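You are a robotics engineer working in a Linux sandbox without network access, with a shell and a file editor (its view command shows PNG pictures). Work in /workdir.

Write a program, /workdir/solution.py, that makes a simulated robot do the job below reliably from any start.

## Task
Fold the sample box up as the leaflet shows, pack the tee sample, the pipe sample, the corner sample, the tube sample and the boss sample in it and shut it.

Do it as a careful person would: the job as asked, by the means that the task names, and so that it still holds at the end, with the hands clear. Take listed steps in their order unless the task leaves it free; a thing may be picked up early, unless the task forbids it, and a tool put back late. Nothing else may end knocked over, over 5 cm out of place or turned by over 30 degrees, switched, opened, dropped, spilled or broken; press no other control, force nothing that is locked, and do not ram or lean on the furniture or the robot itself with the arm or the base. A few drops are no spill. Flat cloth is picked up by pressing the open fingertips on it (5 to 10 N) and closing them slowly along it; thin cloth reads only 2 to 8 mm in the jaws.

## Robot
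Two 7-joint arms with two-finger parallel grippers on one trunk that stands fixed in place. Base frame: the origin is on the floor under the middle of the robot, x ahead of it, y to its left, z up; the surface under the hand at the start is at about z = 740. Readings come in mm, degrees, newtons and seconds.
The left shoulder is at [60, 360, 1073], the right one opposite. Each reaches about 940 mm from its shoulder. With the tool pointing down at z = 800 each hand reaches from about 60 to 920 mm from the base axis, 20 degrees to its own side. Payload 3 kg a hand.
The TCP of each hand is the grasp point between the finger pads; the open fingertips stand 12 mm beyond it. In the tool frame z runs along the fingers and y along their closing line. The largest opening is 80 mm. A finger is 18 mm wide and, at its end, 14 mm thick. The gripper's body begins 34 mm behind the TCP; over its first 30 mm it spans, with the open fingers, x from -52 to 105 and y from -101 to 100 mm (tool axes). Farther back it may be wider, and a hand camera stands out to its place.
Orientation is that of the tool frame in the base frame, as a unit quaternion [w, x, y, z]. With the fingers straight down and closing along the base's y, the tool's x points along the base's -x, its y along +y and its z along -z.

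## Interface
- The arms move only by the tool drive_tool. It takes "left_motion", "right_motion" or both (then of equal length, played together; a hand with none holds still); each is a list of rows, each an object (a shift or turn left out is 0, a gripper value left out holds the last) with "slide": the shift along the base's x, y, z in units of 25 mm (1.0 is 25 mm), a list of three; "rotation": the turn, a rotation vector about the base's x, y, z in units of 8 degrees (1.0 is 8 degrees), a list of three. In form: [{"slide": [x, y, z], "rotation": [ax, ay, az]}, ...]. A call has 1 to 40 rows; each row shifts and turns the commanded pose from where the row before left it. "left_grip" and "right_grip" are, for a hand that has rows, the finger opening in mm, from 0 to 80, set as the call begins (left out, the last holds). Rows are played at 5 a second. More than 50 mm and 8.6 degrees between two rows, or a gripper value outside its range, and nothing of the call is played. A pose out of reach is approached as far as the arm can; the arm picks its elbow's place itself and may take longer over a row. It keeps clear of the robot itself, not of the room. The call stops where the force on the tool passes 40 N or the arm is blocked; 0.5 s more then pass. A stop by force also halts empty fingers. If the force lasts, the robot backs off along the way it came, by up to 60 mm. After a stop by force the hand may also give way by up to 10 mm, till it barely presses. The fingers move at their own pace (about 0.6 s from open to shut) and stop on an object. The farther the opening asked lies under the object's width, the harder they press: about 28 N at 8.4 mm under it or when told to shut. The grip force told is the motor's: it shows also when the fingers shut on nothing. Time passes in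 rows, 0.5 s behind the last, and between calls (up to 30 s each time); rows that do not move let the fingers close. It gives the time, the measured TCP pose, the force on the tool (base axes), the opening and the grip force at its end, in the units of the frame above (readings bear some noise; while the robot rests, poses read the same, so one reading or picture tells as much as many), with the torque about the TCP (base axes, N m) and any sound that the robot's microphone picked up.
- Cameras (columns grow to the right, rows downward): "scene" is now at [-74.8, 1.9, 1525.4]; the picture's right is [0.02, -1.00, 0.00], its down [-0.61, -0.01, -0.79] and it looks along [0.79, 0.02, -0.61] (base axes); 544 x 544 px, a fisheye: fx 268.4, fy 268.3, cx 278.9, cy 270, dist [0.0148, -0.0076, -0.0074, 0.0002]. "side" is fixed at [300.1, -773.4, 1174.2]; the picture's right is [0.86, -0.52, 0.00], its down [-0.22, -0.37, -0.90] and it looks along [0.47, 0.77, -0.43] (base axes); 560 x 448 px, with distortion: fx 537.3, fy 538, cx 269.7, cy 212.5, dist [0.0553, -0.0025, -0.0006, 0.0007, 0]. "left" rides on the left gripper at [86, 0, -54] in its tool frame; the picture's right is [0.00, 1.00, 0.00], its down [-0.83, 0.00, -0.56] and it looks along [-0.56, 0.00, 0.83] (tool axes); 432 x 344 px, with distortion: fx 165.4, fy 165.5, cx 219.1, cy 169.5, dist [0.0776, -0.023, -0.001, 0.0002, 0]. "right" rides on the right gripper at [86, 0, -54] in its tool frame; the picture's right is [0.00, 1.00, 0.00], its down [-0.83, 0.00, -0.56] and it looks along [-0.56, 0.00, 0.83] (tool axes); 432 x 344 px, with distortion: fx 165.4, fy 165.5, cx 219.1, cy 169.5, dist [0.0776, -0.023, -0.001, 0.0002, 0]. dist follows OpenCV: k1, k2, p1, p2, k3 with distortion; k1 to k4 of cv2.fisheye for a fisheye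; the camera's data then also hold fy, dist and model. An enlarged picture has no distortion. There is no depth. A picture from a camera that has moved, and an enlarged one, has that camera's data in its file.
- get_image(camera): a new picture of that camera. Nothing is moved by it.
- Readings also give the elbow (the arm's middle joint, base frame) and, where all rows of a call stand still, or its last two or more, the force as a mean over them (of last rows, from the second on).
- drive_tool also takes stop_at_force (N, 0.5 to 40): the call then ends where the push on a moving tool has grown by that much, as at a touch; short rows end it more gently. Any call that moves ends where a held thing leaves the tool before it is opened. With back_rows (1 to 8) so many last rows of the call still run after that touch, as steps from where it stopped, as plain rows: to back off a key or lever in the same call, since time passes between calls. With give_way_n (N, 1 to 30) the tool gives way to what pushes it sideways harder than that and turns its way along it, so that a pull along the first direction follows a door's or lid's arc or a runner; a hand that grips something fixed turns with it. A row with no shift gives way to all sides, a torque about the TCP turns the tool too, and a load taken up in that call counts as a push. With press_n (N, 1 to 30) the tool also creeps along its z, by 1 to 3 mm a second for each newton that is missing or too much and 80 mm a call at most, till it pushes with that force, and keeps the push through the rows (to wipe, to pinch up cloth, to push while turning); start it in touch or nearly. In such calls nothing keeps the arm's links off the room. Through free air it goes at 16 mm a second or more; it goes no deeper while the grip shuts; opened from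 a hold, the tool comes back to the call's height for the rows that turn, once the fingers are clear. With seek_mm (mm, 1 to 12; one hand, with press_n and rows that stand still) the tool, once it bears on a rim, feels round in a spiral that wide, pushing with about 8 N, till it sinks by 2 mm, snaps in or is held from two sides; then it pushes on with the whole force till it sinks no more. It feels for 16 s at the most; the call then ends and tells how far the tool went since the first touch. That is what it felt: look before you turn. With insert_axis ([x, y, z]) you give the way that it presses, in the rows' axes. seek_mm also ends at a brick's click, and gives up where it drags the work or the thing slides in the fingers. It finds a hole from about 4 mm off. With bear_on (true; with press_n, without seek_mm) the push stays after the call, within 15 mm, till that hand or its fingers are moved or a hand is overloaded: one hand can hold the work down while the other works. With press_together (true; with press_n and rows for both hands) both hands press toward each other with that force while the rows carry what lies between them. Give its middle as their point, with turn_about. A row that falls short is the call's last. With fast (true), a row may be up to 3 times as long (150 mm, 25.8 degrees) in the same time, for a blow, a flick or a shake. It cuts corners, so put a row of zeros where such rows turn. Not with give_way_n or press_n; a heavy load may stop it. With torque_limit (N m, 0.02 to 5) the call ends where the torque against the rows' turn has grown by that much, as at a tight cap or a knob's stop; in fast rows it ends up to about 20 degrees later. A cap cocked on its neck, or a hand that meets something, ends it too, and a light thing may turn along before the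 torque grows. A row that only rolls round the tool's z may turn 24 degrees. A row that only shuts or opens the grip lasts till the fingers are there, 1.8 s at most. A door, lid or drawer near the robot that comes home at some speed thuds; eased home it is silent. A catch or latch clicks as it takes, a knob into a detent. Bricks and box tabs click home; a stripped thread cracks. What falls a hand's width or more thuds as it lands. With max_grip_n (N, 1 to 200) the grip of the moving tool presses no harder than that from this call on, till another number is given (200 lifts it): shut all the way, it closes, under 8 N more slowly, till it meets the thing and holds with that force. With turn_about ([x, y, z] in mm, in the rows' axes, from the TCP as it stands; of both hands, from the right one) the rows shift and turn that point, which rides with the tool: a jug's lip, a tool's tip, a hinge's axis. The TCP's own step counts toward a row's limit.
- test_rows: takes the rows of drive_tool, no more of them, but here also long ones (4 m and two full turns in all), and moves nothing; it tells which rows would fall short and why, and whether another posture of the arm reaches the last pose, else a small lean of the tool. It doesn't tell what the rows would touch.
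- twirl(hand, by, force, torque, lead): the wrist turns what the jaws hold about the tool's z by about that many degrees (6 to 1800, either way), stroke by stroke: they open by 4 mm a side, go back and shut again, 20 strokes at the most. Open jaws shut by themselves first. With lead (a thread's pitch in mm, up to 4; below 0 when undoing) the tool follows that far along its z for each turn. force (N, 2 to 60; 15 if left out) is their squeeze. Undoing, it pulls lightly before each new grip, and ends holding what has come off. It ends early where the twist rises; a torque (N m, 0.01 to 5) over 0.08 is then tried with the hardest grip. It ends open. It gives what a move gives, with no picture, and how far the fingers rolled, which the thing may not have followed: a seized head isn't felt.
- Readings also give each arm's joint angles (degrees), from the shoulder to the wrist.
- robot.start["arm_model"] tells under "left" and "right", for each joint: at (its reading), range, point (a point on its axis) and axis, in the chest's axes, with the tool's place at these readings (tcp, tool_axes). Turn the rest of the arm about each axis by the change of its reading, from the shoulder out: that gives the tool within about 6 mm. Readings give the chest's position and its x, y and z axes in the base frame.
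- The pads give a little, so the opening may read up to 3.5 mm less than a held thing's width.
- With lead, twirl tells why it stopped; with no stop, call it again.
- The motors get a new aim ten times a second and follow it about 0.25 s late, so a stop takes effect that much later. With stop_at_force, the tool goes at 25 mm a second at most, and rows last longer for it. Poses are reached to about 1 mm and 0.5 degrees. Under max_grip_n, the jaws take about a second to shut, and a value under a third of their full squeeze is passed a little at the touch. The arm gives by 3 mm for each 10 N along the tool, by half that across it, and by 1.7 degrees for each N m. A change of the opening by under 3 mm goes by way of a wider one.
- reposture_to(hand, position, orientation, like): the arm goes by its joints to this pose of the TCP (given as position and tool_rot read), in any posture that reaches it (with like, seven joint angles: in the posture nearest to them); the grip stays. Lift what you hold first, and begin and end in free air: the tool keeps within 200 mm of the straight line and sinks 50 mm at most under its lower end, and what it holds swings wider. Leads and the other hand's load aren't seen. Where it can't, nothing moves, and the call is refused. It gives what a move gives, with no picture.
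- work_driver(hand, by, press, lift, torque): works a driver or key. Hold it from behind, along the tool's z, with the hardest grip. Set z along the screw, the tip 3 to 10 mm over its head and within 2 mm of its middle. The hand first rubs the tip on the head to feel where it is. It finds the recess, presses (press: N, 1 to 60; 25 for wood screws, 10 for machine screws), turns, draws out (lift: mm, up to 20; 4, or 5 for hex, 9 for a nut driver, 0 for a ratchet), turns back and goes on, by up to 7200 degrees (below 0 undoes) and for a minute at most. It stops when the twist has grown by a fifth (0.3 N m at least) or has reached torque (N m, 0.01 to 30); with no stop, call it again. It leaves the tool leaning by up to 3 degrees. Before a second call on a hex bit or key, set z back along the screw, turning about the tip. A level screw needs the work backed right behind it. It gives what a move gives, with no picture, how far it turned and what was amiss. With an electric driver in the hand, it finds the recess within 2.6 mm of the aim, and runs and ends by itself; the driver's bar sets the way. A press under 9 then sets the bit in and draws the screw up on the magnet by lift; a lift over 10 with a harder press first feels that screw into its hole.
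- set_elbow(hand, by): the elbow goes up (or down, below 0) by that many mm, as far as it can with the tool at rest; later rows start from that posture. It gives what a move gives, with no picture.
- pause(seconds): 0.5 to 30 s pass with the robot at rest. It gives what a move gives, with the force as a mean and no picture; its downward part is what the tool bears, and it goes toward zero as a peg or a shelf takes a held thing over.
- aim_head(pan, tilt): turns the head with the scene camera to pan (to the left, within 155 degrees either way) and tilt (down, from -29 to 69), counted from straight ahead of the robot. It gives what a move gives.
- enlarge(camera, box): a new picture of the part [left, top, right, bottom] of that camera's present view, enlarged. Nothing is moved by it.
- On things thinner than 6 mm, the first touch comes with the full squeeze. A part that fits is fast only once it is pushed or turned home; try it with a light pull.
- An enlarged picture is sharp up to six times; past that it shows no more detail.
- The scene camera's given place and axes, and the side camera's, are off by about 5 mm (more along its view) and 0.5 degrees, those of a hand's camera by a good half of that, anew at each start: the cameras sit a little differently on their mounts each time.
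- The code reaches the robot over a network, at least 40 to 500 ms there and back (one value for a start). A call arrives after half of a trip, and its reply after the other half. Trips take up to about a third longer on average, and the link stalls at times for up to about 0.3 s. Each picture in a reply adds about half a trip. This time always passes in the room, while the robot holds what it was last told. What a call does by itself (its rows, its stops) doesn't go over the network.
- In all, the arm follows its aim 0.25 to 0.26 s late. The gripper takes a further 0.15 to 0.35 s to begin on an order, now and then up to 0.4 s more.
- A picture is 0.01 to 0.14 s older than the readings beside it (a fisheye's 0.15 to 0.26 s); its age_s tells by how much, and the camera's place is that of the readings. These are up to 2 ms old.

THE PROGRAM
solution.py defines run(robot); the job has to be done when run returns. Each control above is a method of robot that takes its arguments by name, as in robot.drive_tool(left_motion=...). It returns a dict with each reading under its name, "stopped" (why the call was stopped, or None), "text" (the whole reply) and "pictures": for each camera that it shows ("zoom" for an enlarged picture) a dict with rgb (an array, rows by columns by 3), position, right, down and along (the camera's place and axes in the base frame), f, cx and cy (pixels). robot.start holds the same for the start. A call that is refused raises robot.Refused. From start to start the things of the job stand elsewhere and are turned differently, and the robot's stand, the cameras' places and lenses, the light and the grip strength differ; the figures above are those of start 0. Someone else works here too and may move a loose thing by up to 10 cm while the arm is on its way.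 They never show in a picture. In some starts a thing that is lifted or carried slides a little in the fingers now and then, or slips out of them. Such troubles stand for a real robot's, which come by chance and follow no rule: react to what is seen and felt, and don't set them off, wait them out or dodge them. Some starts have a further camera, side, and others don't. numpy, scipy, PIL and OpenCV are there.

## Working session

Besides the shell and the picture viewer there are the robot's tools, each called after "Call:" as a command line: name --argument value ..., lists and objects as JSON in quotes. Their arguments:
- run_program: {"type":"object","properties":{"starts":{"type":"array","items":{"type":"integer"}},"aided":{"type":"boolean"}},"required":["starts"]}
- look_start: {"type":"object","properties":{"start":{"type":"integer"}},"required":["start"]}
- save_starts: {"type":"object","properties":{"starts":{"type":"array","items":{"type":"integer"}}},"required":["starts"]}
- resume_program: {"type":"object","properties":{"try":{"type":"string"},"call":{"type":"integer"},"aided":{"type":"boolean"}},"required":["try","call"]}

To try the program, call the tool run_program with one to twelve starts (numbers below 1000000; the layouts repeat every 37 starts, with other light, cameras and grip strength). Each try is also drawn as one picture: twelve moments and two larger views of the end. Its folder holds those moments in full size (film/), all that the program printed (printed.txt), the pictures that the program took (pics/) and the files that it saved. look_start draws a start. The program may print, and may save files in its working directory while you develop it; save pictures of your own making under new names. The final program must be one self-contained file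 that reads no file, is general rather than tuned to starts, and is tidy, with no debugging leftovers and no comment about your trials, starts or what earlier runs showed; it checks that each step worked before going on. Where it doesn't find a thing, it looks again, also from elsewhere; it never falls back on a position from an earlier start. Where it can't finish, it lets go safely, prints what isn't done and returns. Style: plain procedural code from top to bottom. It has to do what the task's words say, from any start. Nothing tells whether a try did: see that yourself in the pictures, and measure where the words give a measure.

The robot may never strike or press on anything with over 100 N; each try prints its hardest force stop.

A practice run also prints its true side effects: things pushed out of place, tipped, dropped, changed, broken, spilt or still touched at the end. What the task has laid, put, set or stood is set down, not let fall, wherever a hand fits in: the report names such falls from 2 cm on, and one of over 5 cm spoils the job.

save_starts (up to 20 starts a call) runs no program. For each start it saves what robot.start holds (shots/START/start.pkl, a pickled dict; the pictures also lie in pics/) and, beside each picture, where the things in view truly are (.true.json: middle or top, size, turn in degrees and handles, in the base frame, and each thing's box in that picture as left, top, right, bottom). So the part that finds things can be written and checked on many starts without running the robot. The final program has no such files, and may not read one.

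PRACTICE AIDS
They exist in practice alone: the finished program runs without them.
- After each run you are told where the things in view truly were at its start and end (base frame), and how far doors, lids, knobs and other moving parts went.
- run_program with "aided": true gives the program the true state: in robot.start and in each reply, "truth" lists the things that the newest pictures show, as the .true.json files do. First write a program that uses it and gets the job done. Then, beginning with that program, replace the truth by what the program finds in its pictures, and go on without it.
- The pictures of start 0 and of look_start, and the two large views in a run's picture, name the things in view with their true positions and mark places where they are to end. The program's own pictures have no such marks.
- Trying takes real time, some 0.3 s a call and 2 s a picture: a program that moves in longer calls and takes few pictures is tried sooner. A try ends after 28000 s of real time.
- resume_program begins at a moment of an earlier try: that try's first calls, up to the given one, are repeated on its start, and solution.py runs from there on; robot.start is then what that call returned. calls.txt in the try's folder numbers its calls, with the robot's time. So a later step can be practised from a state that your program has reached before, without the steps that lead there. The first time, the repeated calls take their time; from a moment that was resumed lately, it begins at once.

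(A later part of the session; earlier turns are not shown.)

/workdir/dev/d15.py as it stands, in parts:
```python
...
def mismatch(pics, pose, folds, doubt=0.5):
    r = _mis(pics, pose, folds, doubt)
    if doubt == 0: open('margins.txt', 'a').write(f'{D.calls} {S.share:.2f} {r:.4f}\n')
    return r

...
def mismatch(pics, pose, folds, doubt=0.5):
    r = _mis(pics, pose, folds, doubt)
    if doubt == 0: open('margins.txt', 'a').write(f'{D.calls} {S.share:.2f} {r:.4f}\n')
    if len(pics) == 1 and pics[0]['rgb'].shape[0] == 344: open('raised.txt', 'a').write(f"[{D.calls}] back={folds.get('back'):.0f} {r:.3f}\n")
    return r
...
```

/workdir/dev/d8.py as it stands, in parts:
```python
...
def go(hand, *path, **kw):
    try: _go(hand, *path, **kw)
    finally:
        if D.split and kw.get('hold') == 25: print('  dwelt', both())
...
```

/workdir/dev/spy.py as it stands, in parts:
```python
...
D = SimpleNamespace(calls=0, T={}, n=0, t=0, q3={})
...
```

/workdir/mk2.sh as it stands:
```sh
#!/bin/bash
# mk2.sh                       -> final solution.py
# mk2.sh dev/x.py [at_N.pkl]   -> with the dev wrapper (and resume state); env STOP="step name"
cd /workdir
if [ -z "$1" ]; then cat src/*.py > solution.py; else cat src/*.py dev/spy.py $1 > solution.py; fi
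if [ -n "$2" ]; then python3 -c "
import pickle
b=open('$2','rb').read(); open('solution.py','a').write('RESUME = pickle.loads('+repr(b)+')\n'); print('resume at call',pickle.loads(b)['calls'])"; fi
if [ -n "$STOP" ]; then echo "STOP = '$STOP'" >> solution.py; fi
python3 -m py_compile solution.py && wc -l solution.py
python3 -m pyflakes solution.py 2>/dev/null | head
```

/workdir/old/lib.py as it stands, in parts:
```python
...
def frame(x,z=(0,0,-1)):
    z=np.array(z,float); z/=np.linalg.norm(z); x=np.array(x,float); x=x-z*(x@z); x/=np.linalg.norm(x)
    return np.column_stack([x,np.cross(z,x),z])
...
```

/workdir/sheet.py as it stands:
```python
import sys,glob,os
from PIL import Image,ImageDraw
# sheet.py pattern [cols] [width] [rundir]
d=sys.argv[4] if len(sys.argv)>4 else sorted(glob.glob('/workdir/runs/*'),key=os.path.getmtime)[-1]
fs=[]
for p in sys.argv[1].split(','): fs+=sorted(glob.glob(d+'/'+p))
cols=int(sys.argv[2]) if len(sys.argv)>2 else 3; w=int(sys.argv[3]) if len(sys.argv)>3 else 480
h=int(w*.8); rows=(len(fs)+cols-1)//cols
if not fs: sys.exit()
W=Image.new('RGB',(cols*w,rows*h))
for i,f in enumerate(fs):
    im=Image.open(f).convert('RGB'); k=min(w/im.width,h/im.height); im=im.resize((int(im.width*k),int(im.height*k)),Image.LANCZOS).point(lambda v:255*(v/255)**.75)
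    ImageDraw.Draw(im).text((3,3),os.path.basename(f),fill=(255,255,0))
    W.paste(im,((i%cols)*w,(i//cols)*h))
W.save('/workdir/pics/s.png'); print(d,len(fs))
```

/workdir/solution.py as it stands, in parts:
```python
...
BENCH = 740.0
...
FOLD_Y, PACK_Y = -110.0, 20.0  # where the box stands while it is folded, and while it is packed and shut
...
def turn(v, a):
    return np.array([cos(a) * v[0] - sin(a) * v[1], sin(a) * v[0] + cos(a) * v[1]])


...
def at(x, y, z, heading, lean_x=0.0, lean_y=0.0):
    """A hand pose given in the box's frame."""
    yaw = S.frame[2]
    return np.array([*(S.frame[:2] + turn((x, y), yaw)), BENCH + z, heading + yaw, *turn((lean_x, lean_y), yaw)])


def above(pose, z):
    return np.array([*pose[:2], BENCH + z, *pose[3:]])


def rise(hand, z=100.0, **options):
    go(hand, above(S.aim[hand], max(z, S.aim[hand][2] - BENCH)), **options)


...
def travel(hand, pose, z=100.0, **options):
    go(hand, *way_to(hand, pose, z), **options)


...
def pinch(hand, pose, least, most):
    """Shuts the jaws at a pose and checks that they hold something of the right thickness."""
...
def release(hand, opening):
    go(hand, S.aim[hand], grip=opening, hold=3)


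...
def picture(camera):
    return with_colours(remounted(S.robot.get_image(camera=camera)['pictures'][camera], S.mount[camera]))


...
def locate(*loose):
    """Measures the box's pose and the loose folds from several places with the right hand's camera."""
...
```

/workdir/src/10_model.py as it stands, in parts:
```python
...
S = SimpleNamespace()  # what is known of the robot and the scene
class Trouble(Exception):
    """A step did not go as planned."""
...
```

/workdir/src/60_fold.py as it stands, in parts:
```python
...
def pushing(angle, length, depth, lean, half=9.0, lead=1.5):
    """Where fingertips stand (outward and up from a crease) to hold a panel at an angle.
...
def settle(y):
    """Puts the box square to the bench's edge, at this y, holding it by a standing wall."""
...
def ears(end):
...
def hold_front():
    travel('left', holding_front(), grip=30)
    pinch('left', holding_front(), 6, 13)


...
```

View /workdir/pics/s.png

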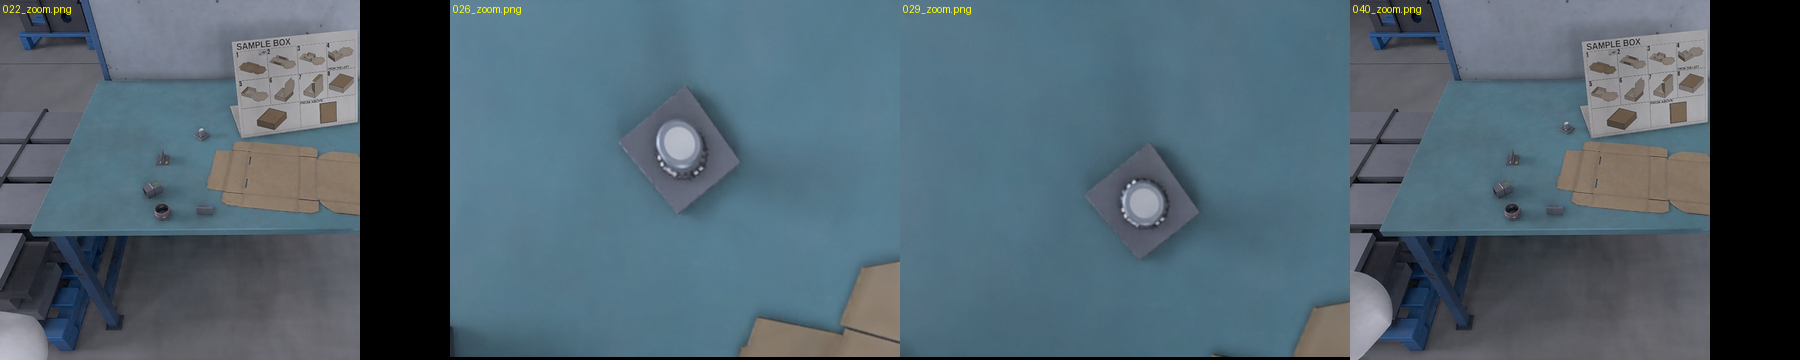

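```bash
cd /workdir && cp dev/d15.py dev/d16.py && cat >> dev/d16.py <<'E'

D.forced = set()
def once(key, lo, hi):
    if lo < S.edge < hi and key not in D.forced:
        D.forced.add(key); return True
_move2 = move
def move(paths, *a, **kw):
    _move2(paths, *a, **kw)
    if len(paths) == 2 and D.tracing and 'bw' in D.tracing and len(paths['left']) == 4 and once('tuck', 0, 380):
        go('right', S.aim['right'] + [0, -10, 25, 0, 0, 0], mm=5)
        raise Trouble('forced tuck')
    if D.tracing and 'bw' in D.tracing and len(paths.get('right', [])) == 18 and once('up', 430, 480):
        raise Trouble('forced at 90')
    if len(paths) == 2 and len(paths['left']) == 5 and len(paths['right']) == 5 and once('back', 480, 600):
        raise Trouble('forced in raise_back')
_lift_lid, _raise_back = lift_lid, raise_back
def lift_lid():
    _lift_lid()
    if once('lift', 380, 430): raise Trouble('forced lift')
def raise_back():
    _raise_back()
    if once('raised', 380, 430): raise Trouble('forced after raise_back')
E
./mk2.sh dev/d16.py
```

```text
1415 solution.py
```

Call:
run_program --starts '[121,114,119,122]' --aided true

```text
start 121: the program ran to its end; ended at 1331 s after 565 calls; force stops 0; side effects: none; picture: runs/080_start121/film.png
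truly, at the start (base frame, mm): sample box middle [580.0, -180.0, 741.0], turned -178.0 degrees; tee sample middle [473.0, 99.0, 755.0], turned 21.0 degrees; sample box inside top [580.0, -182.0, 743.0], turned -178.0 degrees; pipe sample middle [426.0, 270.0, 755.0], turned 73.0 degrees; corner sample middle [703.0, 52.0, 755.0], turned 73.0 degrees; tube sample middle [616.0, 116.0, 755.0], turned -82.0 degrees; boss sample middle [539.0, 154.0, 754.0], turned 12.0 degrees; sample box right side middle [463.0, -185.0, 741.0], turned to 0.0 degrees (shut 90.0, open 0.0); sample box right back ear middle [468.0, -292.0, 741.0], turned to 0.0 degrees (shut 90.0, open 0.0); sample box back wall middle [584.0, -288.0, 741.0], turned to -0.0 degrees (shut 90.0, open 0.0); sample box right front ear middle [458.0, -78.0, 741.0], turned to -0.0 degrees (shut 90.0, open 0.0); sample box front wall middle [575.0, -73.0, 741.0], turned to -0.0 degrees (shut 90.0, open 0.0); sample box right lid wing middle [482.0, -397.0, 741.0], turned to 0.0 degrees (shut 90.0, open 0.0); sample box wall top middle [574.0, -44.0, 741.0], turned to -0.0 degrees (shut 90.0, open 0.0); sample box lid middle [589.0, -390.0, 741.0], turned to 0.0 degrees (shut 90.0, open 0.0); sample box inner wall middle [573.0, -16.0, 741.0], turned to -0.0 degrees (shut 90.0, open 0.0)
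truly, at the end (base frame, mm): sample box middle [451.0, 23.0, 741.0], turned -180.0 degrees
truly, parts that move: sample box right side turns from 90 (shut) to 0 (open) degrees: 0 at the start, 0 to 141.9 on the way, 89.2 at the end; sample box right back ear turns from 90 (shut) to 0 (open) degrees: 0 at the start, -15.8 to 155 on the way, 89.6 at the end; sample box back wall turns from 90 (shut) to 0 (open) degrees: -0 at the start, -1.1 to 90.5 on the way, 87.5 at the end; sample box right front ear turns from 90 (shut) to 0 (open) degrees: -0 at the start, -15.9 to 154.9 on the way, 89.6 at the end; sample box front wall turns from 90 (shut) to 0 (open) degrees: -0 at the start, -1.5 to 91 on the way, 89.5 at the end; sample box right lid wing turns from 90 (shut) to 0 (open) degrees: 0 at the start, 0 to 158.2 on the way, 90.9 at the end; sample box wall top turns from 90 (shut) to 0 (open) degrees: -0 at the start, -0.1 to 96.6 on the way, 80.9 at the end; sample box lid turns from 90 (shut) to 0 (open) degrees: 0 at the start, -1.3 to 92.2 on the way, 92.2 at the end

start 114: the program ran to its end; ended at 1341 s after 604 calls; force stops 0; side effects: none; picture: runs/080_start114/film.png
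truly, at the start (base frame, mm): sample box middle [625.0, -304.0, 741.0], turned -179.0 degrees; tee sample middle [511.0, 68.0, 755.0], turned -11.0 degrees; sample box inside top [625.0, -306.0, 743.0], turned -179.0 degrees; pipe sample middle [721.0, 168.0, 755.0], turned -43.0 degrees; corner sample middle [592.0, 18.0, 755.0], turned -5.0 degrees; tube sample middle [435.0, 1.0, 755.0], turned -98.0 degrees; boss sample middle [642.0, 137.0, 754.0], turned -4.0 degrees; sample box right front ear middle [507.0, -199.0, 741.0], turned to -0.0 degrees (shut 90.0, open 0.0); sample box right side middle [508.0, -306.0, 741.0], turned to 0.0 degrees (shut 90.0, open 0.0); sample box front wall middle [624.0, -197.0, 741.0], turned to -0.0 degrees (shut 90.0, open 0.0); sample box wall top middle [623.0, -168.0, 741.0], turned to -0.0 degrees (shut 90.0, open 0.0); sample box inner wall middle [623.0, -140.0, 741.0], turned to -0.0 degrees (shut 90.0, open 0.0); sample box right back ear middle [510.0, -413.0, 741.0], turned to 0.0 degrees (shut 90.0, open 0.0); sample box back wall middle [627.0, -412.0, 741.0], turned to -0.0 degrees (shut 90.0, open 0.0); sample box left front ear middle [741.0, -195.0, 741.0], turned to -0.0 degrees (shut 90.0, open 0.0); sample box left side middle [743.0, -302.0, 741.0], turned to 0.0 degrees (shut 90.0, open 0.0)
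truly, at the end (base frame, mm): sample box middle [504.0, 27.0, 741.0], turned -180.0 degrees
truly, parts that move: sample box right front ear turns from 90 (shut) to 0 (open) degrees: -0 at the start, -13.9 to 155.3 on the way, 89.6 at the end; sample box right side turns from 90 (shut) to 0 (open) degrees: 0 at the start, 0 to 141.3 on the way, 89.3 at the end; sample box front wall turns from 90 (shut) to 0 (open) degrees: -0 at the start, -0.2 to 90.9 on the way, 89.5 at the end; sample box wall top turns from 90 (shut) to 0 (open) degrees: -0 at the start, -0.2 to 96.2 on the way, 79.9 at the end; sample box inner wall turns from 90 (shut) to 0 (open) degrees: -0 at the start, -0 to 108.7 on the way, 99.2 at the end; sample box right back ear turns from 90 (shut) to 0 (open) degrees: 0 at the start, -13.9 to 154.7 on the way, 89.6 at the end; sample box back wall turns from 90 (shut) to 0 (open) degrees: -0 at the start, -1.6 to 90.5 on the way, 87.5 at the end; sample box left front ear turns from 90 (shut) to 0 (open) degrees: -0 at the start, -21.3 to 154.7 on the way, 89.6 at the end

start 119: the program ran to its end; ended at 1184 s after 573 calls; force stops 2, the hardest at 45 N; side effects: none; picture: runs/080_start119/film.png
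truly, at the start (base frame, mm): sample box middle [617.0, -108.0, 741.0], turned -152.0 degrees; tee sample middle [569.0, 293.0, 755.0], turned 105.0 degrees; sample box inside top [617.0, -110.0, 743.0], turned -152.0 degrees; pipe sample middle [870.0, 105.0, 755.0], turned 86.0 degrees; corner sample middle [801.0, 279.0, 755.0], turned 107.0 degrees; tube sample middle [731.0, 193.0, 755.0], turned 90.0 degrees; boss sample middle [598.0, 130.0, 754.0], turned -25.0 degrees; sample box right side middle [513.0, -163.0, 741.0], turned to 0.0 degrees (shut 90.0, open 0.0); sample box right front ear middle [463.0, -68.0, 741.0], turned to -0.0 degrees (shut 90.0, open 0.0); sample box front wall middle [567.0, -13.0, 741.0], turned to -0.0 degrees (shut 90.0, open 0.0); sample box right back ear middle [563.0, -257.0, 741.0], turned to 0.0 degrees (shut 90.0, open 0.0); sample box back wall middle [667.0, -203.0, 741.0], turned to -0.0 degrees (shut 90.0, open 0.0); sample box wall top middle [553.0, 12.0, 741.0], turned to -0.0 degrees (shut 90.0, open 0.0); sample box inner wall middle [540.0, 37.0, 741.0], turned to -0.0 degrees (shut 90.0, open 0.0); sample box left side middle [720.0, -54.0, 741.0], turned to 0.0 degrees (shut 90.0, open 0.0); sample box left front ear middle [670.0, 41.0, 741.0], turned to -0.0 degrees (shut 90.0, open 0.0)
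truly, at the end (base frame, mm): sample box middle [557.0, 112.0, 741.0], turned -179.0 degrees; tee sample middle [503.0, 131.0, 758.0], turned 91.0 degrees; sample box inside top [557.0, 110.0, 743.0], turned -179.0 degrees; pipe sample middle [587.0, 74.0, 758.0], turned 23.0 degrees; corner sample middle [619.0, 133.0, 758.0], turned 93.0 degrees; tube sample middle [525.0, 77.0, 758.0], turned 91.0 degrees; boss sample middle [549.0, 130.0, 757.0], turned 1.0 degrees
truly, parts that move: sample box right side turns from 90 (shut) to 0 (open) degrees: 0 at the start, 0 to 140.1 on the way, 88.9 at the end; sample box right front ear turns from 90 (shut) to 0 (open) degrees: -0 at the start, -11.4 to 155.2 on the way, 89.6 at the end; sample box front wall turns from 90 (shut) to 0 (open) degrees: -0 at the start, -2.2 to 90.6 on the way, 89.5 at the end; sample box right back ear turns from 90 (shut) to 0 (open) degrees: 0 at the start, -11.3 to 155.5 on the way, 90.9 at the end; sample box back wall turns from 90 (shut) to 0 (open) degrees: -0 at the start, -1 to 90.5 on the way, 65.1 at the end; sample box wall top turns from 90 (shut) to 0 (open) degrees: -0 at the start, -0.2 to 97.2 on the way, 80.5 at the end; sample box inner wall turns from 90 (shut) to 0 (open) degrees: -0 at the start, -0 to 109.2 on the way, 98.6 at the end; sample box left side turns from 90 (shut) to 0 (open) degrees: 0 at the start, 0 to 143.6 on the way, 89.9 at the end

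start 122: the program ran to its end; ended at 1195 s after 563 calls; force stops 0; side effects: none; picture: runs/080_start122/film.png
truly, at the start (base frame, mm): sample box middle [663.0, -128.0, 741.0], turned -169.0 degrees; tee sample middle [593.0, 220.0, 755.0], turned 122.0 degrees; sample box inside top [663.0, -129.0, 743.0], turned -169.0 degrees; pipe sample middle [604.0, 100.0, 755.0], turned 138.0 degrees; corner sample middle [726.0, 157.0, 755.0], turned -55.0 degrees; tube sample middle [789.0, 94.0, 755.0], turned 98.0 degrees; boss sample middle [590.0, 329.0, 754.0], turned 9.0 degrees; sample box right side middle [548.0, -150.0, 741.0], turned to 0.0 degrees (shut 90.0, open 0.0); sample box back wall middle [683.0, -233.0, 741.0], turned to -0.0 degrees (shut 90.0, open 0.0); sample box right back ear middle [568.0, -255.0, 741.0], turned to 0.0 degrees (shut 90.0, open 0.0); sample box front wall middle [643.0, -22.0, 741.0], turned to -0.0 degrees (shut 90.0, open 0.0); sample box right front ear middle [528.0, -44.0, 741.0], turned to -0.0 degrees (shut 90.0, open 0.0); sample box left side middle [778.0, -106.0, 741.0], turned to 0.0 degrees (shut 90.0, open 0.0); sample box lid middle [702.0, -333.0, 741.0], turned to 0.0 degrees (shut 90.0, open 0.0); sample box right lid wing middle [598.0, -357.0, 741.0], turned to 0.0 degrees (shut 90.0, open 0.0); sample box wall top middle [637.0, 6.0, 741.0], turned to -0.0 degrees (shut 90.0, open 0.0)
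truly, at the end (base frame, mm): sample box middle [603.0, 21.0, 741.0], turned 180.0 degrees
truly, parts that move: sample box right side turns from 90 (shut) to 0 (open) degrees: 0 at the start, 0 to 142.2 on the way, 89.2 at the end; sample box back wall turns from 90 (shut) to 0 (open) degrees: -0 at the start, -1.3 to 90.5 on the way, 87.5 at the end; sample box right back ear turns from 90 (shut) to 0 (open) degrees: 0 at the start, -16.7 to 155.8 on the way, 89.6 at the end; sample box front wall turns from 90 (shut) to 0 (open) degrees: -0 at the start, -0.2 to 90.7 on the way, 89.5 at the end; sample box right front ear turns from 90 (shut) to 0 (open) degrees: -0 at the start, -16.8 to 155.3 on the way, 89.6 at the end; sample box left side turns from 90 (shut) to 0 (open) degrees: 0 at the start, 0 to 141.8 on the way, 90.1 at the end; sample box lid turns from 90 (shut) to 0 (open) degrees: 0 at the start, -1.4 to 92 on the way, 92 at the end; sample box right lid wing turns from 90 (shut) to 0 (open) degrees: 0 at the start, 0 to 157.5 on the way, 90.5 at the end
```

```bash
cd /workdir; for d in runs/080_*; do echo == $d; sed -n '/## folding the back/,/## creasing the flap/p;/## shutting/,$p' $d/log.txt | sed -E 's/ns=.* i=100//; s/ \(the readings.*//' | cut -c1-170; done; sed -n '/## shut_lid/,$p' runs/080_start119/trace.txt | tail -n +11 | cut -c1-150 | head -40
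```

```text
== runs/080_start114
## folding the back wall up call 258 t=604
   [262] box [ 498. -109.   -1.] err [-0.   0.4 -0.6] 0.86 b=1/-0
   [273] box [500.  21.   0.] err [-0.9  1.3  0.3] 0.86 b=0/-0
folding the back wall up: forced after raise_back
   [293] reposture_to right [ -28.  -25.   -2.  154.   -1.   51. -119.]
   [298] box [500. 234.  -0.] err [-0.8  1.8 -0.3] 0.77 b=39/38
   [310] box [501.  23.   0.] err [-1.1  1.6  0.1] 0.77 b=37/36
   [321] reposture_to right [  2.  12.   4. 130.  -1.  38. -84.]
   [326] box [501.  24.   0.] err [-0.9  0.7  0.3] 0.78 b=3/3
## creasing the flap call 326 t=772
## shutting the lid call 513 t=1192
   [513] shut False  b=7 f=53 fw=98 nw=92 || fw=90 iw=98 lbe=90 lfe=90 ls=90 rbe=90 rfe=90 rs=89 wt=81
   [519] box [503.  24.   0.] err [-1.1  1.9  0.1] 0.79 b=7/6
shutting the lid: forced lift
   [544] reposture_to left [ -20.  -26.  -10.  154.   -6.   52. -116.]
   [546] shut False  b=5 f=53 fw=98 nw=91 l=13 || lf=54 rlw=92
   [552] box [503.  26.   0.] err [-0.9  1.5  0.1] 0.84 b=14/13
   [578] drive_tool left [ -78.   23.   77.  148.   15.   29. -106.]
   [600] drive_tool left [-149.   47.  122.  151.  -43.   66.  -87.]
   [601] reposture_to left [ -28.  -25.   -1.  154.   -0.   51. -120.]
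   [603] shut True  b=88 f=55 fw=90 nw=90 l=90 || 
The box is folded, packed and shut.
t=1340
== runs/080_start119
## folding the back wall up call 237 t=525
   [241] box [ 545. -110.    1.] err [-0.9 -0.1 -0.4] 0.84 b=1/-0
   [252] box [550.  20.   0.] err [-1.7 -0.5  0.4] 0.86 b=0/-0
   [274] box [551.  19.   1.] err [-1.4 -0.9 -0.2] 0.84 b=2/3
## creasing the flap call 274 t=615
## shutting the lid call 462 t=1009
   [462] shut False  b=6 f=54 fw=98 nw=93 || fw=90 iw=98 lbe=90 lfe=90 ls=90 rbe=90 rfe=90 rs=89 wt=81
   [468] box [552.  18.   1.] err [-1.1 -0.6 -0.3] 0.84 b=6/6
shutting the lid: forced at 90
   [496] reposture_to left [ -22.  -26.   -8.  154.   -4.   52. -117.]
   [498] shut False  b=26 f=54 fw=98 nw=93 l=4 || lf=46 rlw=92
   [529] shut False  b=55 f=54 fw=98 nw=93 l=42 || 
   [542] stopped in row 9 (right hand): the force on the tool passed its limit at 42 N
shutting the lid: stopped in row 9 (right hand): the force on the tool passed its limit at 42 N
   [549] shut False  b=78 f=54 fw=98 nw=93 l=18 || 
   [562] stopped in row 11 (right hand): the force on the tool passed its limit at 45 N
shutting the lid: stopped in row 11 (right hand): the force on the tool passed its limit at 45 N
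   [569] shut False  b=53 f=54 fw=98 nw=93 l=42 || 
Not done: shutting the lid, and the steps after it.
t=1184
== runs/080_start121
## folding the back wall up call 258 t=635
   [262] box [ 447. -112.   -0.] err [-0.9 -0.6 -0.5] 0.82 b=1/-0
   [273] box [450.  22.   0.] err [-1.2  0.9  0. ] 0.82 b=1/-0
   [295] box [450.  22.   0.] err [-1.3  0.5  0.2] 0.81 b=1/1
## creasing the flap call 295 t=735
## shutting the lid call 481 t=1180
   [481] shut False  b=4 f=53 fw=98 nw=93 || fw=90 iw=98 lbe=90 lfe=90 ls=90 rbe=90 rfe=90 rs=89 wt=81
   [487] box [450.  21.   0.] err [-0.7  1.1  0.1] 0.81 b=4/3
shutting the lid: forced tuck
   [533] shut False  b=86 f=54 fw=98 nw=92 l=83 || 
   [564] shut True  b=87 f=54 fw=98 nw=92 l=90 || 
The box is folded, packed and shut.
t=1329
== runs/080_start122
## folding the back wall up call 240 t=538
   [244] box [ 602. -111.    0.] err [-0.4  1.2  0.4] 0.86 b=0/0
   [255] box [602.  21.   0.] err [-0.   0.9  0.4] 0.84 b=0/0
folding the back wall up: forced in raise_back
   [270] box [603.  97.   1.] err [ 0.5  0.5 -0.5] 0.80 b=5/6
   [281] box [601.  19.   0.] err [0.3 1.2 0.2] 0.85 b=5/6
   [303] box [601.  19.  -0.] err [ 0.5  0.5 -0.1] 0.87 b=2/1
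## creasing the flap call 303 t=684
## shutting the lid call 505 t=1106
   [505] shut False  b=4 f=54 fw=97 nw=93 || fw=90 iw=98 lbe=90 lfe=90 ls=90 rbe=90 rfe=90 rs=89 wt=81
   [511] box [603.  20.  -0.] err [ 0.3  1.1 -0.3] 0.80 b=4/4
   [560] reposture_to left [ -35.  -25.    6.  154.    3.   51. -122.]
   [562] shut True  b=87 f=54 fw=97 nw=93 l=91 || 
The box is folded, packed and shut.
t=1194
[484] r[  87. -215.   73.] F[ 0. -1.  0.] w44 | llw=90 lf=55 box[ 1. -0.  0.] t0 lidz 29
[486] r[  87. -215.  170.] F[1. 1. 0.] w44 | llw=90 lf=55 box[1. 1. 0.] t0 lidz -740
[489] r[   0. -346.   12.] F[-1. -0.  0.] w0 | lf=55 box[1. 1. 0.] t0 lidz 29
[491] r[  1. -91. 184.] F[ 0. -0. -0.] w0 | llw=90 l=8 lf=46 rlw=92 box[1. 1. 0.] t0 lidz 129
## shut_lid
[500] r[  -0. -329.   32.] F[-0. -1.  1.] w0 | bw=19 llw=90 l=-1 lf=74 rlw=92 box[1. 1. 0.] t0 lidz 42
[502] r[ -1. -92. 166.] F[ 1. -0.  0.] w0 | bw=76 llw=90 l=5 lf=51 rlw=92 box[ 1. 36.  0.] t0 lidz 127
[504] l[-157.  534.  261.] F[ 1. -1. -0.] w30 | bw=76 llw=90 l=5 lf=51 rlw=92 box[ 1. 36.  0.] t0 lidz 127
[506] l[ -2. 259. 131.] F[-0.  0.  1.] w30 | bw=76 llw=90 l=5 lf=51 rlw=92 box[ 1. 36.  0.] t0 lidz 127
[508] r[ -0. -16. 139.] F[ 1. -1.  2.] w0 | bw=90 llw=90 l=24 lf=51 rlw=92 box[ 1. 36.  0.] t0 lidz 122
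[510] r[ -1. -52. 119.] F[ 1. -1.  1.] w80 | bw=90 llw=90 l=24 lf=51 rlw=92 box[ 1. 36.  0.] t0 lidz 122
[512] r[ -1. -53.  60.] F[-0. -0.  2.] w80 | bw=90 llw=90 l=49 lf=51 rlw=92 box[ 1. 36.  0.] t0 lidz 102
[514] l[  2. 107. 117.] F[ 1.  2. -1.] w0 | bw=90 l=48 lf=56 box[ 1. 36.  0.] t0 lidz 103
[516] l[ 1. 76. 79.] F[-2. 13.  8.] w0 | bw=83 l=55 lf=92 box[ 2. 36.  0.] t0 lidz 103
[518] l[ 2. 84. 65.] F[-1. 23.  7.] w0 r[  1. -56.  54.] F[ -7. -20.  21.] w79 | bw=82 l=62 lf=87 box[ 3. 36.  0.] t0 lidz 97
[520] l[ -1. 260. 130.] F[ 1.  0. -0.] w0 | bw=90 llw=90 l=67 lf=44 rlw=92 box[ 3. 36.  0.] t0 lidz 82
[522] r[ -0. -47.  36.] F[0. 1. 9.] w80 | bw=90 llw=90 l=86 rlw=92 box[ 3. 36.  0.] t0 lidz 58
[524] r[ -1. -52.  46.] F[-0.  0.  2.] w80 | bw=87 llw=90 l=73 lf=44 rlw=92 box[ 3. 36.  0.] t0 lidz 79
[526] r[ -0. -54. 200.] F[0. 0. 1.] w80 | bw=51 llw=90 l=48 lf=44 rlw=92 box[ 3. 36.  0.] t0 lidz 117
## shut_lid
[531] r[   0. -329.   29.] F[-0.  0. -1.] w0 | bw=51 llw=90 l=48 lf=44 rlw=92 box[2. 5. 0.] t0 lidz 117
[533] r[  0. -92. 168.] F[-0. -1.  1.] w0 | bw=52 llw=90 l=50 lf=44 rlw=92 box[2. 5. 0.] t0 lidz 117
[535] l[-156.  504.  261.] F[-0.  0. -0.] w30 | bw=52 llw=90 l=49 lf=44 rlw=92 box[2. 5. 0.] t0 lidz 117
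[537] l[  0. 260. 130.] F[-1.  0.  0.] w30 | bw=53 llw=90 l=49 lf=44 rlw=92 box[2. 5. 0.] t0 lidz 117
[539] r[  3. -20. 151.] F[-3. -7. 18.] w0 | bw=65 llw=89 l=59 lf=44 rlw=90 box[ 5. 21.  0.] t0 lidz 111
[541] r[ -1. -52. 122.] F[ 0. -0.  0.] w79 | bw=65 llw=89 l=58 lf=44 rlw=90 box[ 5. 33.  0.] t0 lidz 112
[543] r[  7. -58.  95.] F[-0. -1.  3.] w80 | bw=65 llw=88 l=58 lf=44 rlw=89 box[ 4. 40.  0.] t0 lidz 112
## shut_lid
[551] r[   0. -329.   31.] F[ 1. -1. -1.] w0 | bw=50 llw=88 l=48 lf=44 rlw=89 box[ 2. 25.  0.] t0 lidz 117
[553] r[  1. -91. 167.] F[1. 1. 0.] w0 | bw=50 llw=88 l=48 lf=44 rlw=89 box[ 2. 25.  0.] t0 lidz 117
[555] l[-161.  489.  259.] F[-0.  0. -1.] w30 | bw=50 llw=88 l=48 lf=44 rlw=89 box[ 2. 25.  0.] t0 lidz 117
[557] l[ -0. 260. 131.] F[-0. -0. -0.] w30 | bw=50 llw=88 l=48 lf=44 rlw=89 box[ 2. 25.  0.] t0 lidz 117
[559] r[  2. -17. 145.] F[-1. -3. 10.] w0 | bw=63 llw=88 l=60 lf=44 rlw=89 box[ 4. 33.  0.] t0 lidz 111
[561] r[  0. -52. 120.] F[-0. -1.  0.] w80 | bw=64 llw=88 l=58 lf=44 rlw=88 box[ 4. 38.  0.] t0 lidz 112
[563] r[  6. -56.  87.] F[1. 1. 3.] w80 | bw=64 llw=88 l=59 lf=44 rlw=88 box[ 2. 47.  0.] t0 lidz 112
```

```bash
cd /workdir && for d in runs/053_start6 runs/060_start0 runs/060_start12; do echo == $d; sed -n '/## shutting/,$p' $d/log.txt | sed -E 's/ns=.* i=100//; s/ \(the readings.*//' | cut -c1-170; done; sed -n '/## shut_lid/,$p' runs/080_start121/trace.txt | tail -n 17 | cut -c1-150; sed -n '/## shut_lid/,$p' runs/080_start114/trace.txt | tail -n 24 | cut -c1-150 | head -16;  python3 sheet.py 'p0498_scenez.png,p0529_scenez.png,p0549_scenez.png,p0569_scenez.png' 4 400 runs/080_start119
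```

```text
== runs/053_start6
## shutting the lid call 530 t=1310
   [530] shut False  f=54 fw=97 nw=89 || fw=90 iw=98 lbe=90 ls=91 rbe=90 rfe=90 rs=89 wt=81
   [569] drive_tool left [ -68.   14.   70.  147.   34.   32. -117.]
   [571] stopped in row 9 (right hand): the force on the tool passed its limit at 41 N
shutting the lid: stopped in row 9 (right hand): the force on the tool passed its limit at 41 N
   [576] reposture_to left [ -20.  -25.  -10.  153.   -6.   52. -115.]
   [578] shut False  f=54 fw=97 nw=89 b=34 l=65 || 
   [581] stopped in row 3 (right hand): the force on the tool passed its limit at 42 N
shutting the lid: stopped in row 3 (right hand): the force on the tool passed its limit at 42 N
   [587] shut False  f=54 fw=97 nw=89 b=34 l=65 || 
   [590] stopped in row 3 (right hand): the force on the tool passed its limit at 40 N
shutting the lid: stopped in row 3 (right hand): the force on the tool passed its limit at 40 N
   [596] shut False  f=54 fw=97 nw=89 b=34 l=65 || 
   [599] stopped in row 3 (right hand): the force on the tool passed its limit at 44 N
shutting the lid: stopped in row 3 (right hand): the force on the tool passed its limit at 44 N
   [605] shut False  f=54 fw=97 nw=89 b=34 l=65 || 
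Not done: shutting the lid, and the steps after it.
t=1460
== runs/060_start0
## shutting the lid call 483 t=1056
   [483] shut False  f=56 fw=97 nw=90 || fw=90 iw=97 lbe=90 ls=90 rbe=90 rs=89 wt=82
shutting the lid: forced
   [528] shut False  f=56 fw=97 nw=90 b=89 l=83 || 
   [559] shut True  f=56 fw=97 nw=90 b=90 l=90 || 
The box is folded, packed and shut.
t=1186
== runs/060_start12
## shutting the lid call 495 t=1310
   [495] shut False  f=57 fw=97 nw=94 || fw=90 iw=98 lbe=90 ls=90 rbe=91 rfe=90 rs=89 wt=81
shutting the lid: forced
   [540] shut False  f=57 fw=97 nw=94 b=86 l=82 || 
   [571] shut True  f=57 fw=97 nw=94 b=88 l=90 || 
The box is folded, packed and shut.
t=1471
[526] l[-1. 77. 61.] F[-1.  3.  0.] w0 r[  1. -51.  47.] F[-0. -1.  1.] w80 | bw=87 l=83 lf=94 box[ 1. -0. -0.] t0 lidz 67
[528] r[ -0. -60.  71.] F[ 0.  0. -1.] w80 | bw=87 l=82 lf=92 box[ 1. -1. -0.] t0 lidz 67
## shut_lid
[535] r[   0. -331.   32.] F[-1.  0. -0.] w0 | bw=87 llw=90 l=82 lf=92 rlw=91 box[ 1. -1. -0.] t0 lidz 67
[537] r[ -0. -90. 166.] F[-0. -0.  0.] w0 | bw=87 llw=90 l=82 lf=92 rlw=91 box[ 1. -1. -0.] t0 lidz 67
[539] l[-61. 528. 260.] F[-0. -0. -1.] w30 | bw=87 llw=90 l=82 lf=92 rlw=91 box[ 1. -1. -0.] t0 lidz 67
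[541] l[ -0. 260. 131.] F[ 1. -0. -0.] w30 | bw=87 llw=90 l=82 lf=92 rlw=91 box[ 1. -1. -0.] t0 lidz 67
[543] r[  0. -15. 140.] F[0. 0. 1.] w0 | bw=87 llw=90 l=82 lf=92 rlw=91 box[ 1. -1. -0.] t0 lidz 67
[545] r[  1. -50. 120.] F[ 1. -0.  0.] w80 | bw=87 llw=90 l=82 lf=92 rlw=91 box[ 1. -1. -0.] t0 lidz 67
[547] r[  1. -52.  60.] F[-0.  1. -0.] w80 | bw=87 llw=90 l=82 lf=92 rlw=91 box[ 1. -1. -0.] t0 lidz 67
[549] l[ -1. 105. 118.] F[ 0.  1. -1.] w0 | bw=87 llw=90 l=82 lf=92 rlw=91 box[ 1. -1. -0.] t0 lidz 67
[551] l[-0. 73. 76.] F[0. 3. 1.] w0 | bw=86 llw=90 l=82 lf=92 rlw=91 box[ 2. -2. -0.] t0 lidz 67
[553] l[-1. 77. 60.] F[0. 3. 1.] w0 r[  1. -50.  48.] F[ 0. -5.  3.] w80 | bw=87 llw=90 l=85 lf=92 rlw=91 box[ 2. -0. -0.] t0 lidz 63
[555] l[  0. 260. 130.] F[0. 0. 0.] w0 | bw=87 llw=90 l=85 lf=92 rlw=91 box[ 1.  2. -0.] t0 lidz 63
[557] r[  1. -47.  34.] F[-1. -2.  2.] w80 | bw=88 llw=90 l=92 lf=88 rlw=91 box[ 1.  2. -0.] t0 lidz 53
[559] r[  1. -50.  45.] F[-0.  0. -0.] w80 | bw=88 llw=90 l=92 lf=88 rlw=91 box[ 1.  2. -0.] t0 lidz 53
[561] r[  0. -52. 200.] F[-0.  0. -0.] w80 | bw=88 llw=90 l=92 rlw=91 box[ 1.  2. -0.] t0 lidz 53
[551] r[  1. -15. 165.] F[-0.  1.  0.] w64 | bw=13 box[ 1.  1. -0.] t0 lidz -740
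[554] r[  87. -223.  133.] F[ 0. -0.  1.] w44 | bw=13 llw=90 l=2 lf=54 rlw=92 box[ 1. -1. -0.] t0 lidz 33
[556] l[-1. 78. 23.] F[-0.  0.  0.] w29 | llw=90 l=2 lf=54 box[ 1. -1. -0.] t0 lidz 33
[558] l[-1. 78. 23.] F[-0. -1.  0.] w9 | llw=90 l=1 lf=54 box[ 1. -0. -0.] t0 lidz 32
[560] r[  87. -222.   60.] F[0. 0. 0.] w44 | llw=90 l=1 lf=54 box[ 1. -0. -0.] t0 lidz 32
[562] r[  87. -222.   59.] F[ 0. -1. -0.] w2 | llw=90 l=1 lf=54 box[ 1. -0. -0.] t0 lidz 32
[564] r[  87. -162.  131.] F[-0. -0. -2.] w2 | llw=90 l=2 lf=54 box[ 1. -0. -0.] t0 lidz 99
[566] r[  87. -215.   74.] F[ 1. -1.  0.] w2 | llw=90 l=2 lf=54 box[ 1. -0. -0.] t0 lidz 45
[568] r[  87. -215.   73.] F[0. 1. 0.] w44 | llw=90 l=2 lf=54 box[ 1. -0. -0.] t0 lidz 33
[570] r[  87. -215.  170.] F[-0. -1.  0.] w44 | llw=90 lf=54 box[ 1. -0. -0.] t0 lidz -740
[573] r[  -1. -346.   12.] F[1. 0. 0.] w0 | l=1 lf=54 box[ 1. -0. -0.] t0 lidz 29
[575] r[ -0. -92. 185.] F[-0. -1.  1.] w0 | llw=90 l=10 lf=47 rlw=92 box[ 1. -0. -0.] t0 lidz 129
[577] l[-0. 78. 23.] F[-1.  0.  0.] w30 | llw=90 l=10 lf=47 rlw=92 box[ 1. -0. -0.] t0 lidz 129
[579] l[ -1. 260. 130.] F[1. 0. 0.] w30 | bw=84 llw=90 l=9 lf=47 rlw=92 box[ 1. -0. -0.] t0 lidz 129
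[581] r[  0.  -5. 153.] F[-1. -0.  1.] w0 | bw=90 llw=90 l=40 lf=47 rlw=92 box[ 1. -0. -0.] t0 lidz 111
[583] r[ -0. -40. 133.] F[-0.  1.  0.] w80 | bw=90 llw=90 l=40 lf=47 rlw=92 box[ 1. -0. -0.] t0 lidz 111
runs/080_start119 4
```

View /workdir/pics/s.png

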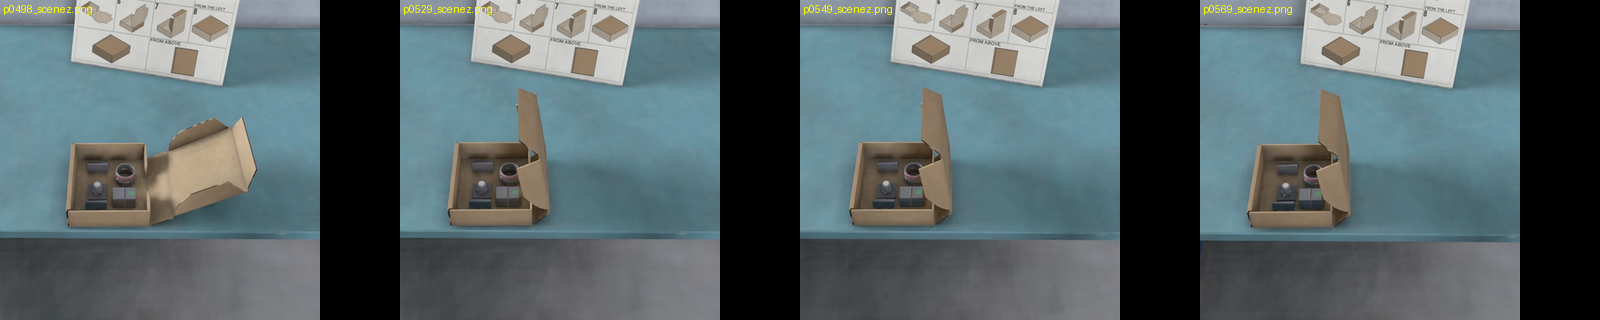

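```bash
cd /workdir && python3 - <<'E'
s=open('src/60_fold.py').read()
i=s.index('def lift_lid():')
s=s[:i]+'''def lift_lid():
    """Lifts the lid by its far wing, so that it stays far enough off the bench for a finger to get under it."""
    def lifting(angle):
        y, z = turn((150, 22), angle)
        return at(86.8, -81.5 - y, 1.5 + z, 270, 0, angle - 10)

    S.folds['lid'] = 0
    locate('back')
    settle(PACK_Y)
    wing = lifting(max(0, S.folds['back']))
    travel('right', above(wing, wing[2] - BENCH + 75), grip=44)
    hold_front()
    go('right', wing, mm=20)
    pinch('right', wing, 1.2, 5)
    go('right', *[lifting(angle) for angle in range(15, 51, 5)], mm=15, hold=15)
    go('right', *[lifting(angle) for angle in range(45, 19, -5)], mm=15)
    release('right', 44)
    rise('right', 170)
    pics = [picture('right')]
    S.folds['back'] = min(range(0, 37, 3), key=lambda angle: mismatch(pics, S.box, {**S.folds, 'back': angle}))
    if S.folds['back'] < 6:
        raise Trouble('the lid sank back onto the bench')


def lowering(angle, r, opening=80.0, back=90.0):
    """Where the right hand's front finger presses on the lid, r from its crease."""
    corner = turn((51.1, 0), 180 - back) + turn((r, 1.5), 180 - back - angle) + [-81.5, 1.5]
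    return at(0, *(corner - turn((opening / 2 + 12.5 * (back + angle < 150), 0), 30)), 180, 0, -30)


def from_behind(pose, distance, height, grip):
    travel('right', pose - [*turn((0, distance), S.frame[2]), 0, 0, 0, 0], height, grip=grip, hold=1)


def swing_lid():
    """Stands the back wall up by the lid's end, and goes on to bring the lid down with its wings inside."""
    def raising(angle, lead=2.0):
        lean = np.interp(angle, [20, 90], [25, 30])
        u, z = pushing(angle, 205.5, 16, lean, 12.5, lead)
        return at(0, -81.5 - u, 1.5 + z, 180, 0, -lean)

    first = max(10, S.folds['back'] - 5)
    from_behind(raising(first, -8), 50, 170, 0)
    S.folds.update(back=50, lid=30)
    go('right', raising(first, -8), *[raising(angle) for angle in [*range(first, 90, 5), 90]], mm=15)
    release('left', 30)
    travel('left', at(0, 260, 130, 90, 0, 30), 80)
    go('right', *[lowering(angle, 138, 0) for angle in range(5, 41, 5)], mm=20)

    # The right hand opens: one finger presses the lid, the other backs the back wall.
    go('right', lowering(40, 138), grip=80, mm=20)
    go('right', *[lowering(*place) for place in ((45, 120), (50, 100), (55, 85), (59, 80), (62, 68), (68, 68))],
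       mm=10, hold=1)


def push_lid():
    """Brings down a lid that has sprung open; a low push stands the back wall up before the wings meet the ears."""
    travel('left', at(0, 260, 130, 90, 0, 30))
    from_behind(lowering(45, 25, back=50), 45, 250, 80)
    go('right', *[lowering(20 + back / 2, 25, back=back) for back in range(50, 91, 5)], mm=5, hold=15)
    go('right', lowering(66, 45), lowering(68, 68), mm=10, hold=1)


def shut_lid():
    """Brings the lid down over the samples, tucks its flap in and presses it home."""
    def tucking(angle, flap, r, back=0.0):
        corner = turn((153, 0), 90 - angle) + turn((r, 1.5 + back), 90 - angle - flap) + [-81.5, 52.6]
        return at(0, *(corner + turn((9, 0), -30)), 90, 0, 30)

    if S.folds['back'] + S.folds.get('lid', 0) < 50:
        lift_lid()
        swing_lid()
    else:
        push_lid()
    go('left', tucking(68, 45, 30, 25), grip=0)
    go('left', *[tucking(68, flap, 30) for flap in (45, 60, 70, 80, 90, 100, 108)], mm=4, hold=1)
    stages = ((70, 108, 30), (73, 108, 27), (77, 107, 22), (80, 107, 14))
    move({'left': [tucking(*stage) for stage in stages], 'right': [lowering(stage[0], 68) for stage in stages]},
         mm=3, hold=1)
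    go('left', tucking(*stages[-1], 20), at(0, 260, 130, 90, 0, 30), mm=20)
    go('right', *[lowering(angle, 68) for angle in (85, 90.5)], mm=2, hold=10)
    go('right', S.aim['right'] + [0, -4, 12, 0, 0, 0], mm=3)
    rise('right', 200)
'''
open('src/60_fold.py','w').write(s)
E
tail -c 200 src/60_fold.py | cat -A | tail -3; head -3 src/70_pack.py | cat -A
cp dev/d15.py dev/d17.py && cat >> dev/d17.py <<'E'

D.forced = set()
def once(key, lo, hi):
    if lo < S.edge < hi and key not in D.forced:
        D.forced.add(key); return True
_move2 = move
def move(paths, *a, **kw):
    _move2(paths, *a, **kw)
    if len(paths) == 2 and D.tracing and 'bw' in D.tracing and len(paths['left']) == 4 and once('tuck', 0, 380):
        go('right', S.aim['right'] + [0, -10, 25, 0, 0, 0], mm=5)
        raise Trouble('forced tuck')
    if D.tracing and 'bw' in D.tracing and len(paths.get('right', [])) == 18 and once('up', 430, 480):
        raise Trouble('forced at 90')
_swing = swing_lid
def swing_lid():
    _swing()
    if once('low', 380, 430):
        go('right', S.aim['right'] + [0, -4, 12, 0, 0, 0], mm=3); rise('right', 200)
        raise Trouble('forced at 68')
    if once('low', 480, 600):
        go('right', *[lowering(angle, 68) for angle in (75, 84)], mm=2, hold=10)
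        go('right', S.aim['right'] + [0, -4, 12, 0, 0, 0], mm=3); rise('right', 200)
        raise Trouble('forced without tuck')
E
./mk2.sh && python3 mock.py 2; awk 'length>120' solution.py; ./mk2.sh dev/d17.py
```

```text
    go('right', *[lowering(angle, 68) for angle in (85, 90.5)], mm=2, hold=10)$
    go('right', S.aim['right'] + [0, -4, 12, 0, 0, 0], mm=3)$
    rise('right', 200)$
$
$
# ---------------------------------------------------------------- handling the samples$
1268 solution.py
The box is folded, packed and shut.
mock time 21
1435 solution.py
```

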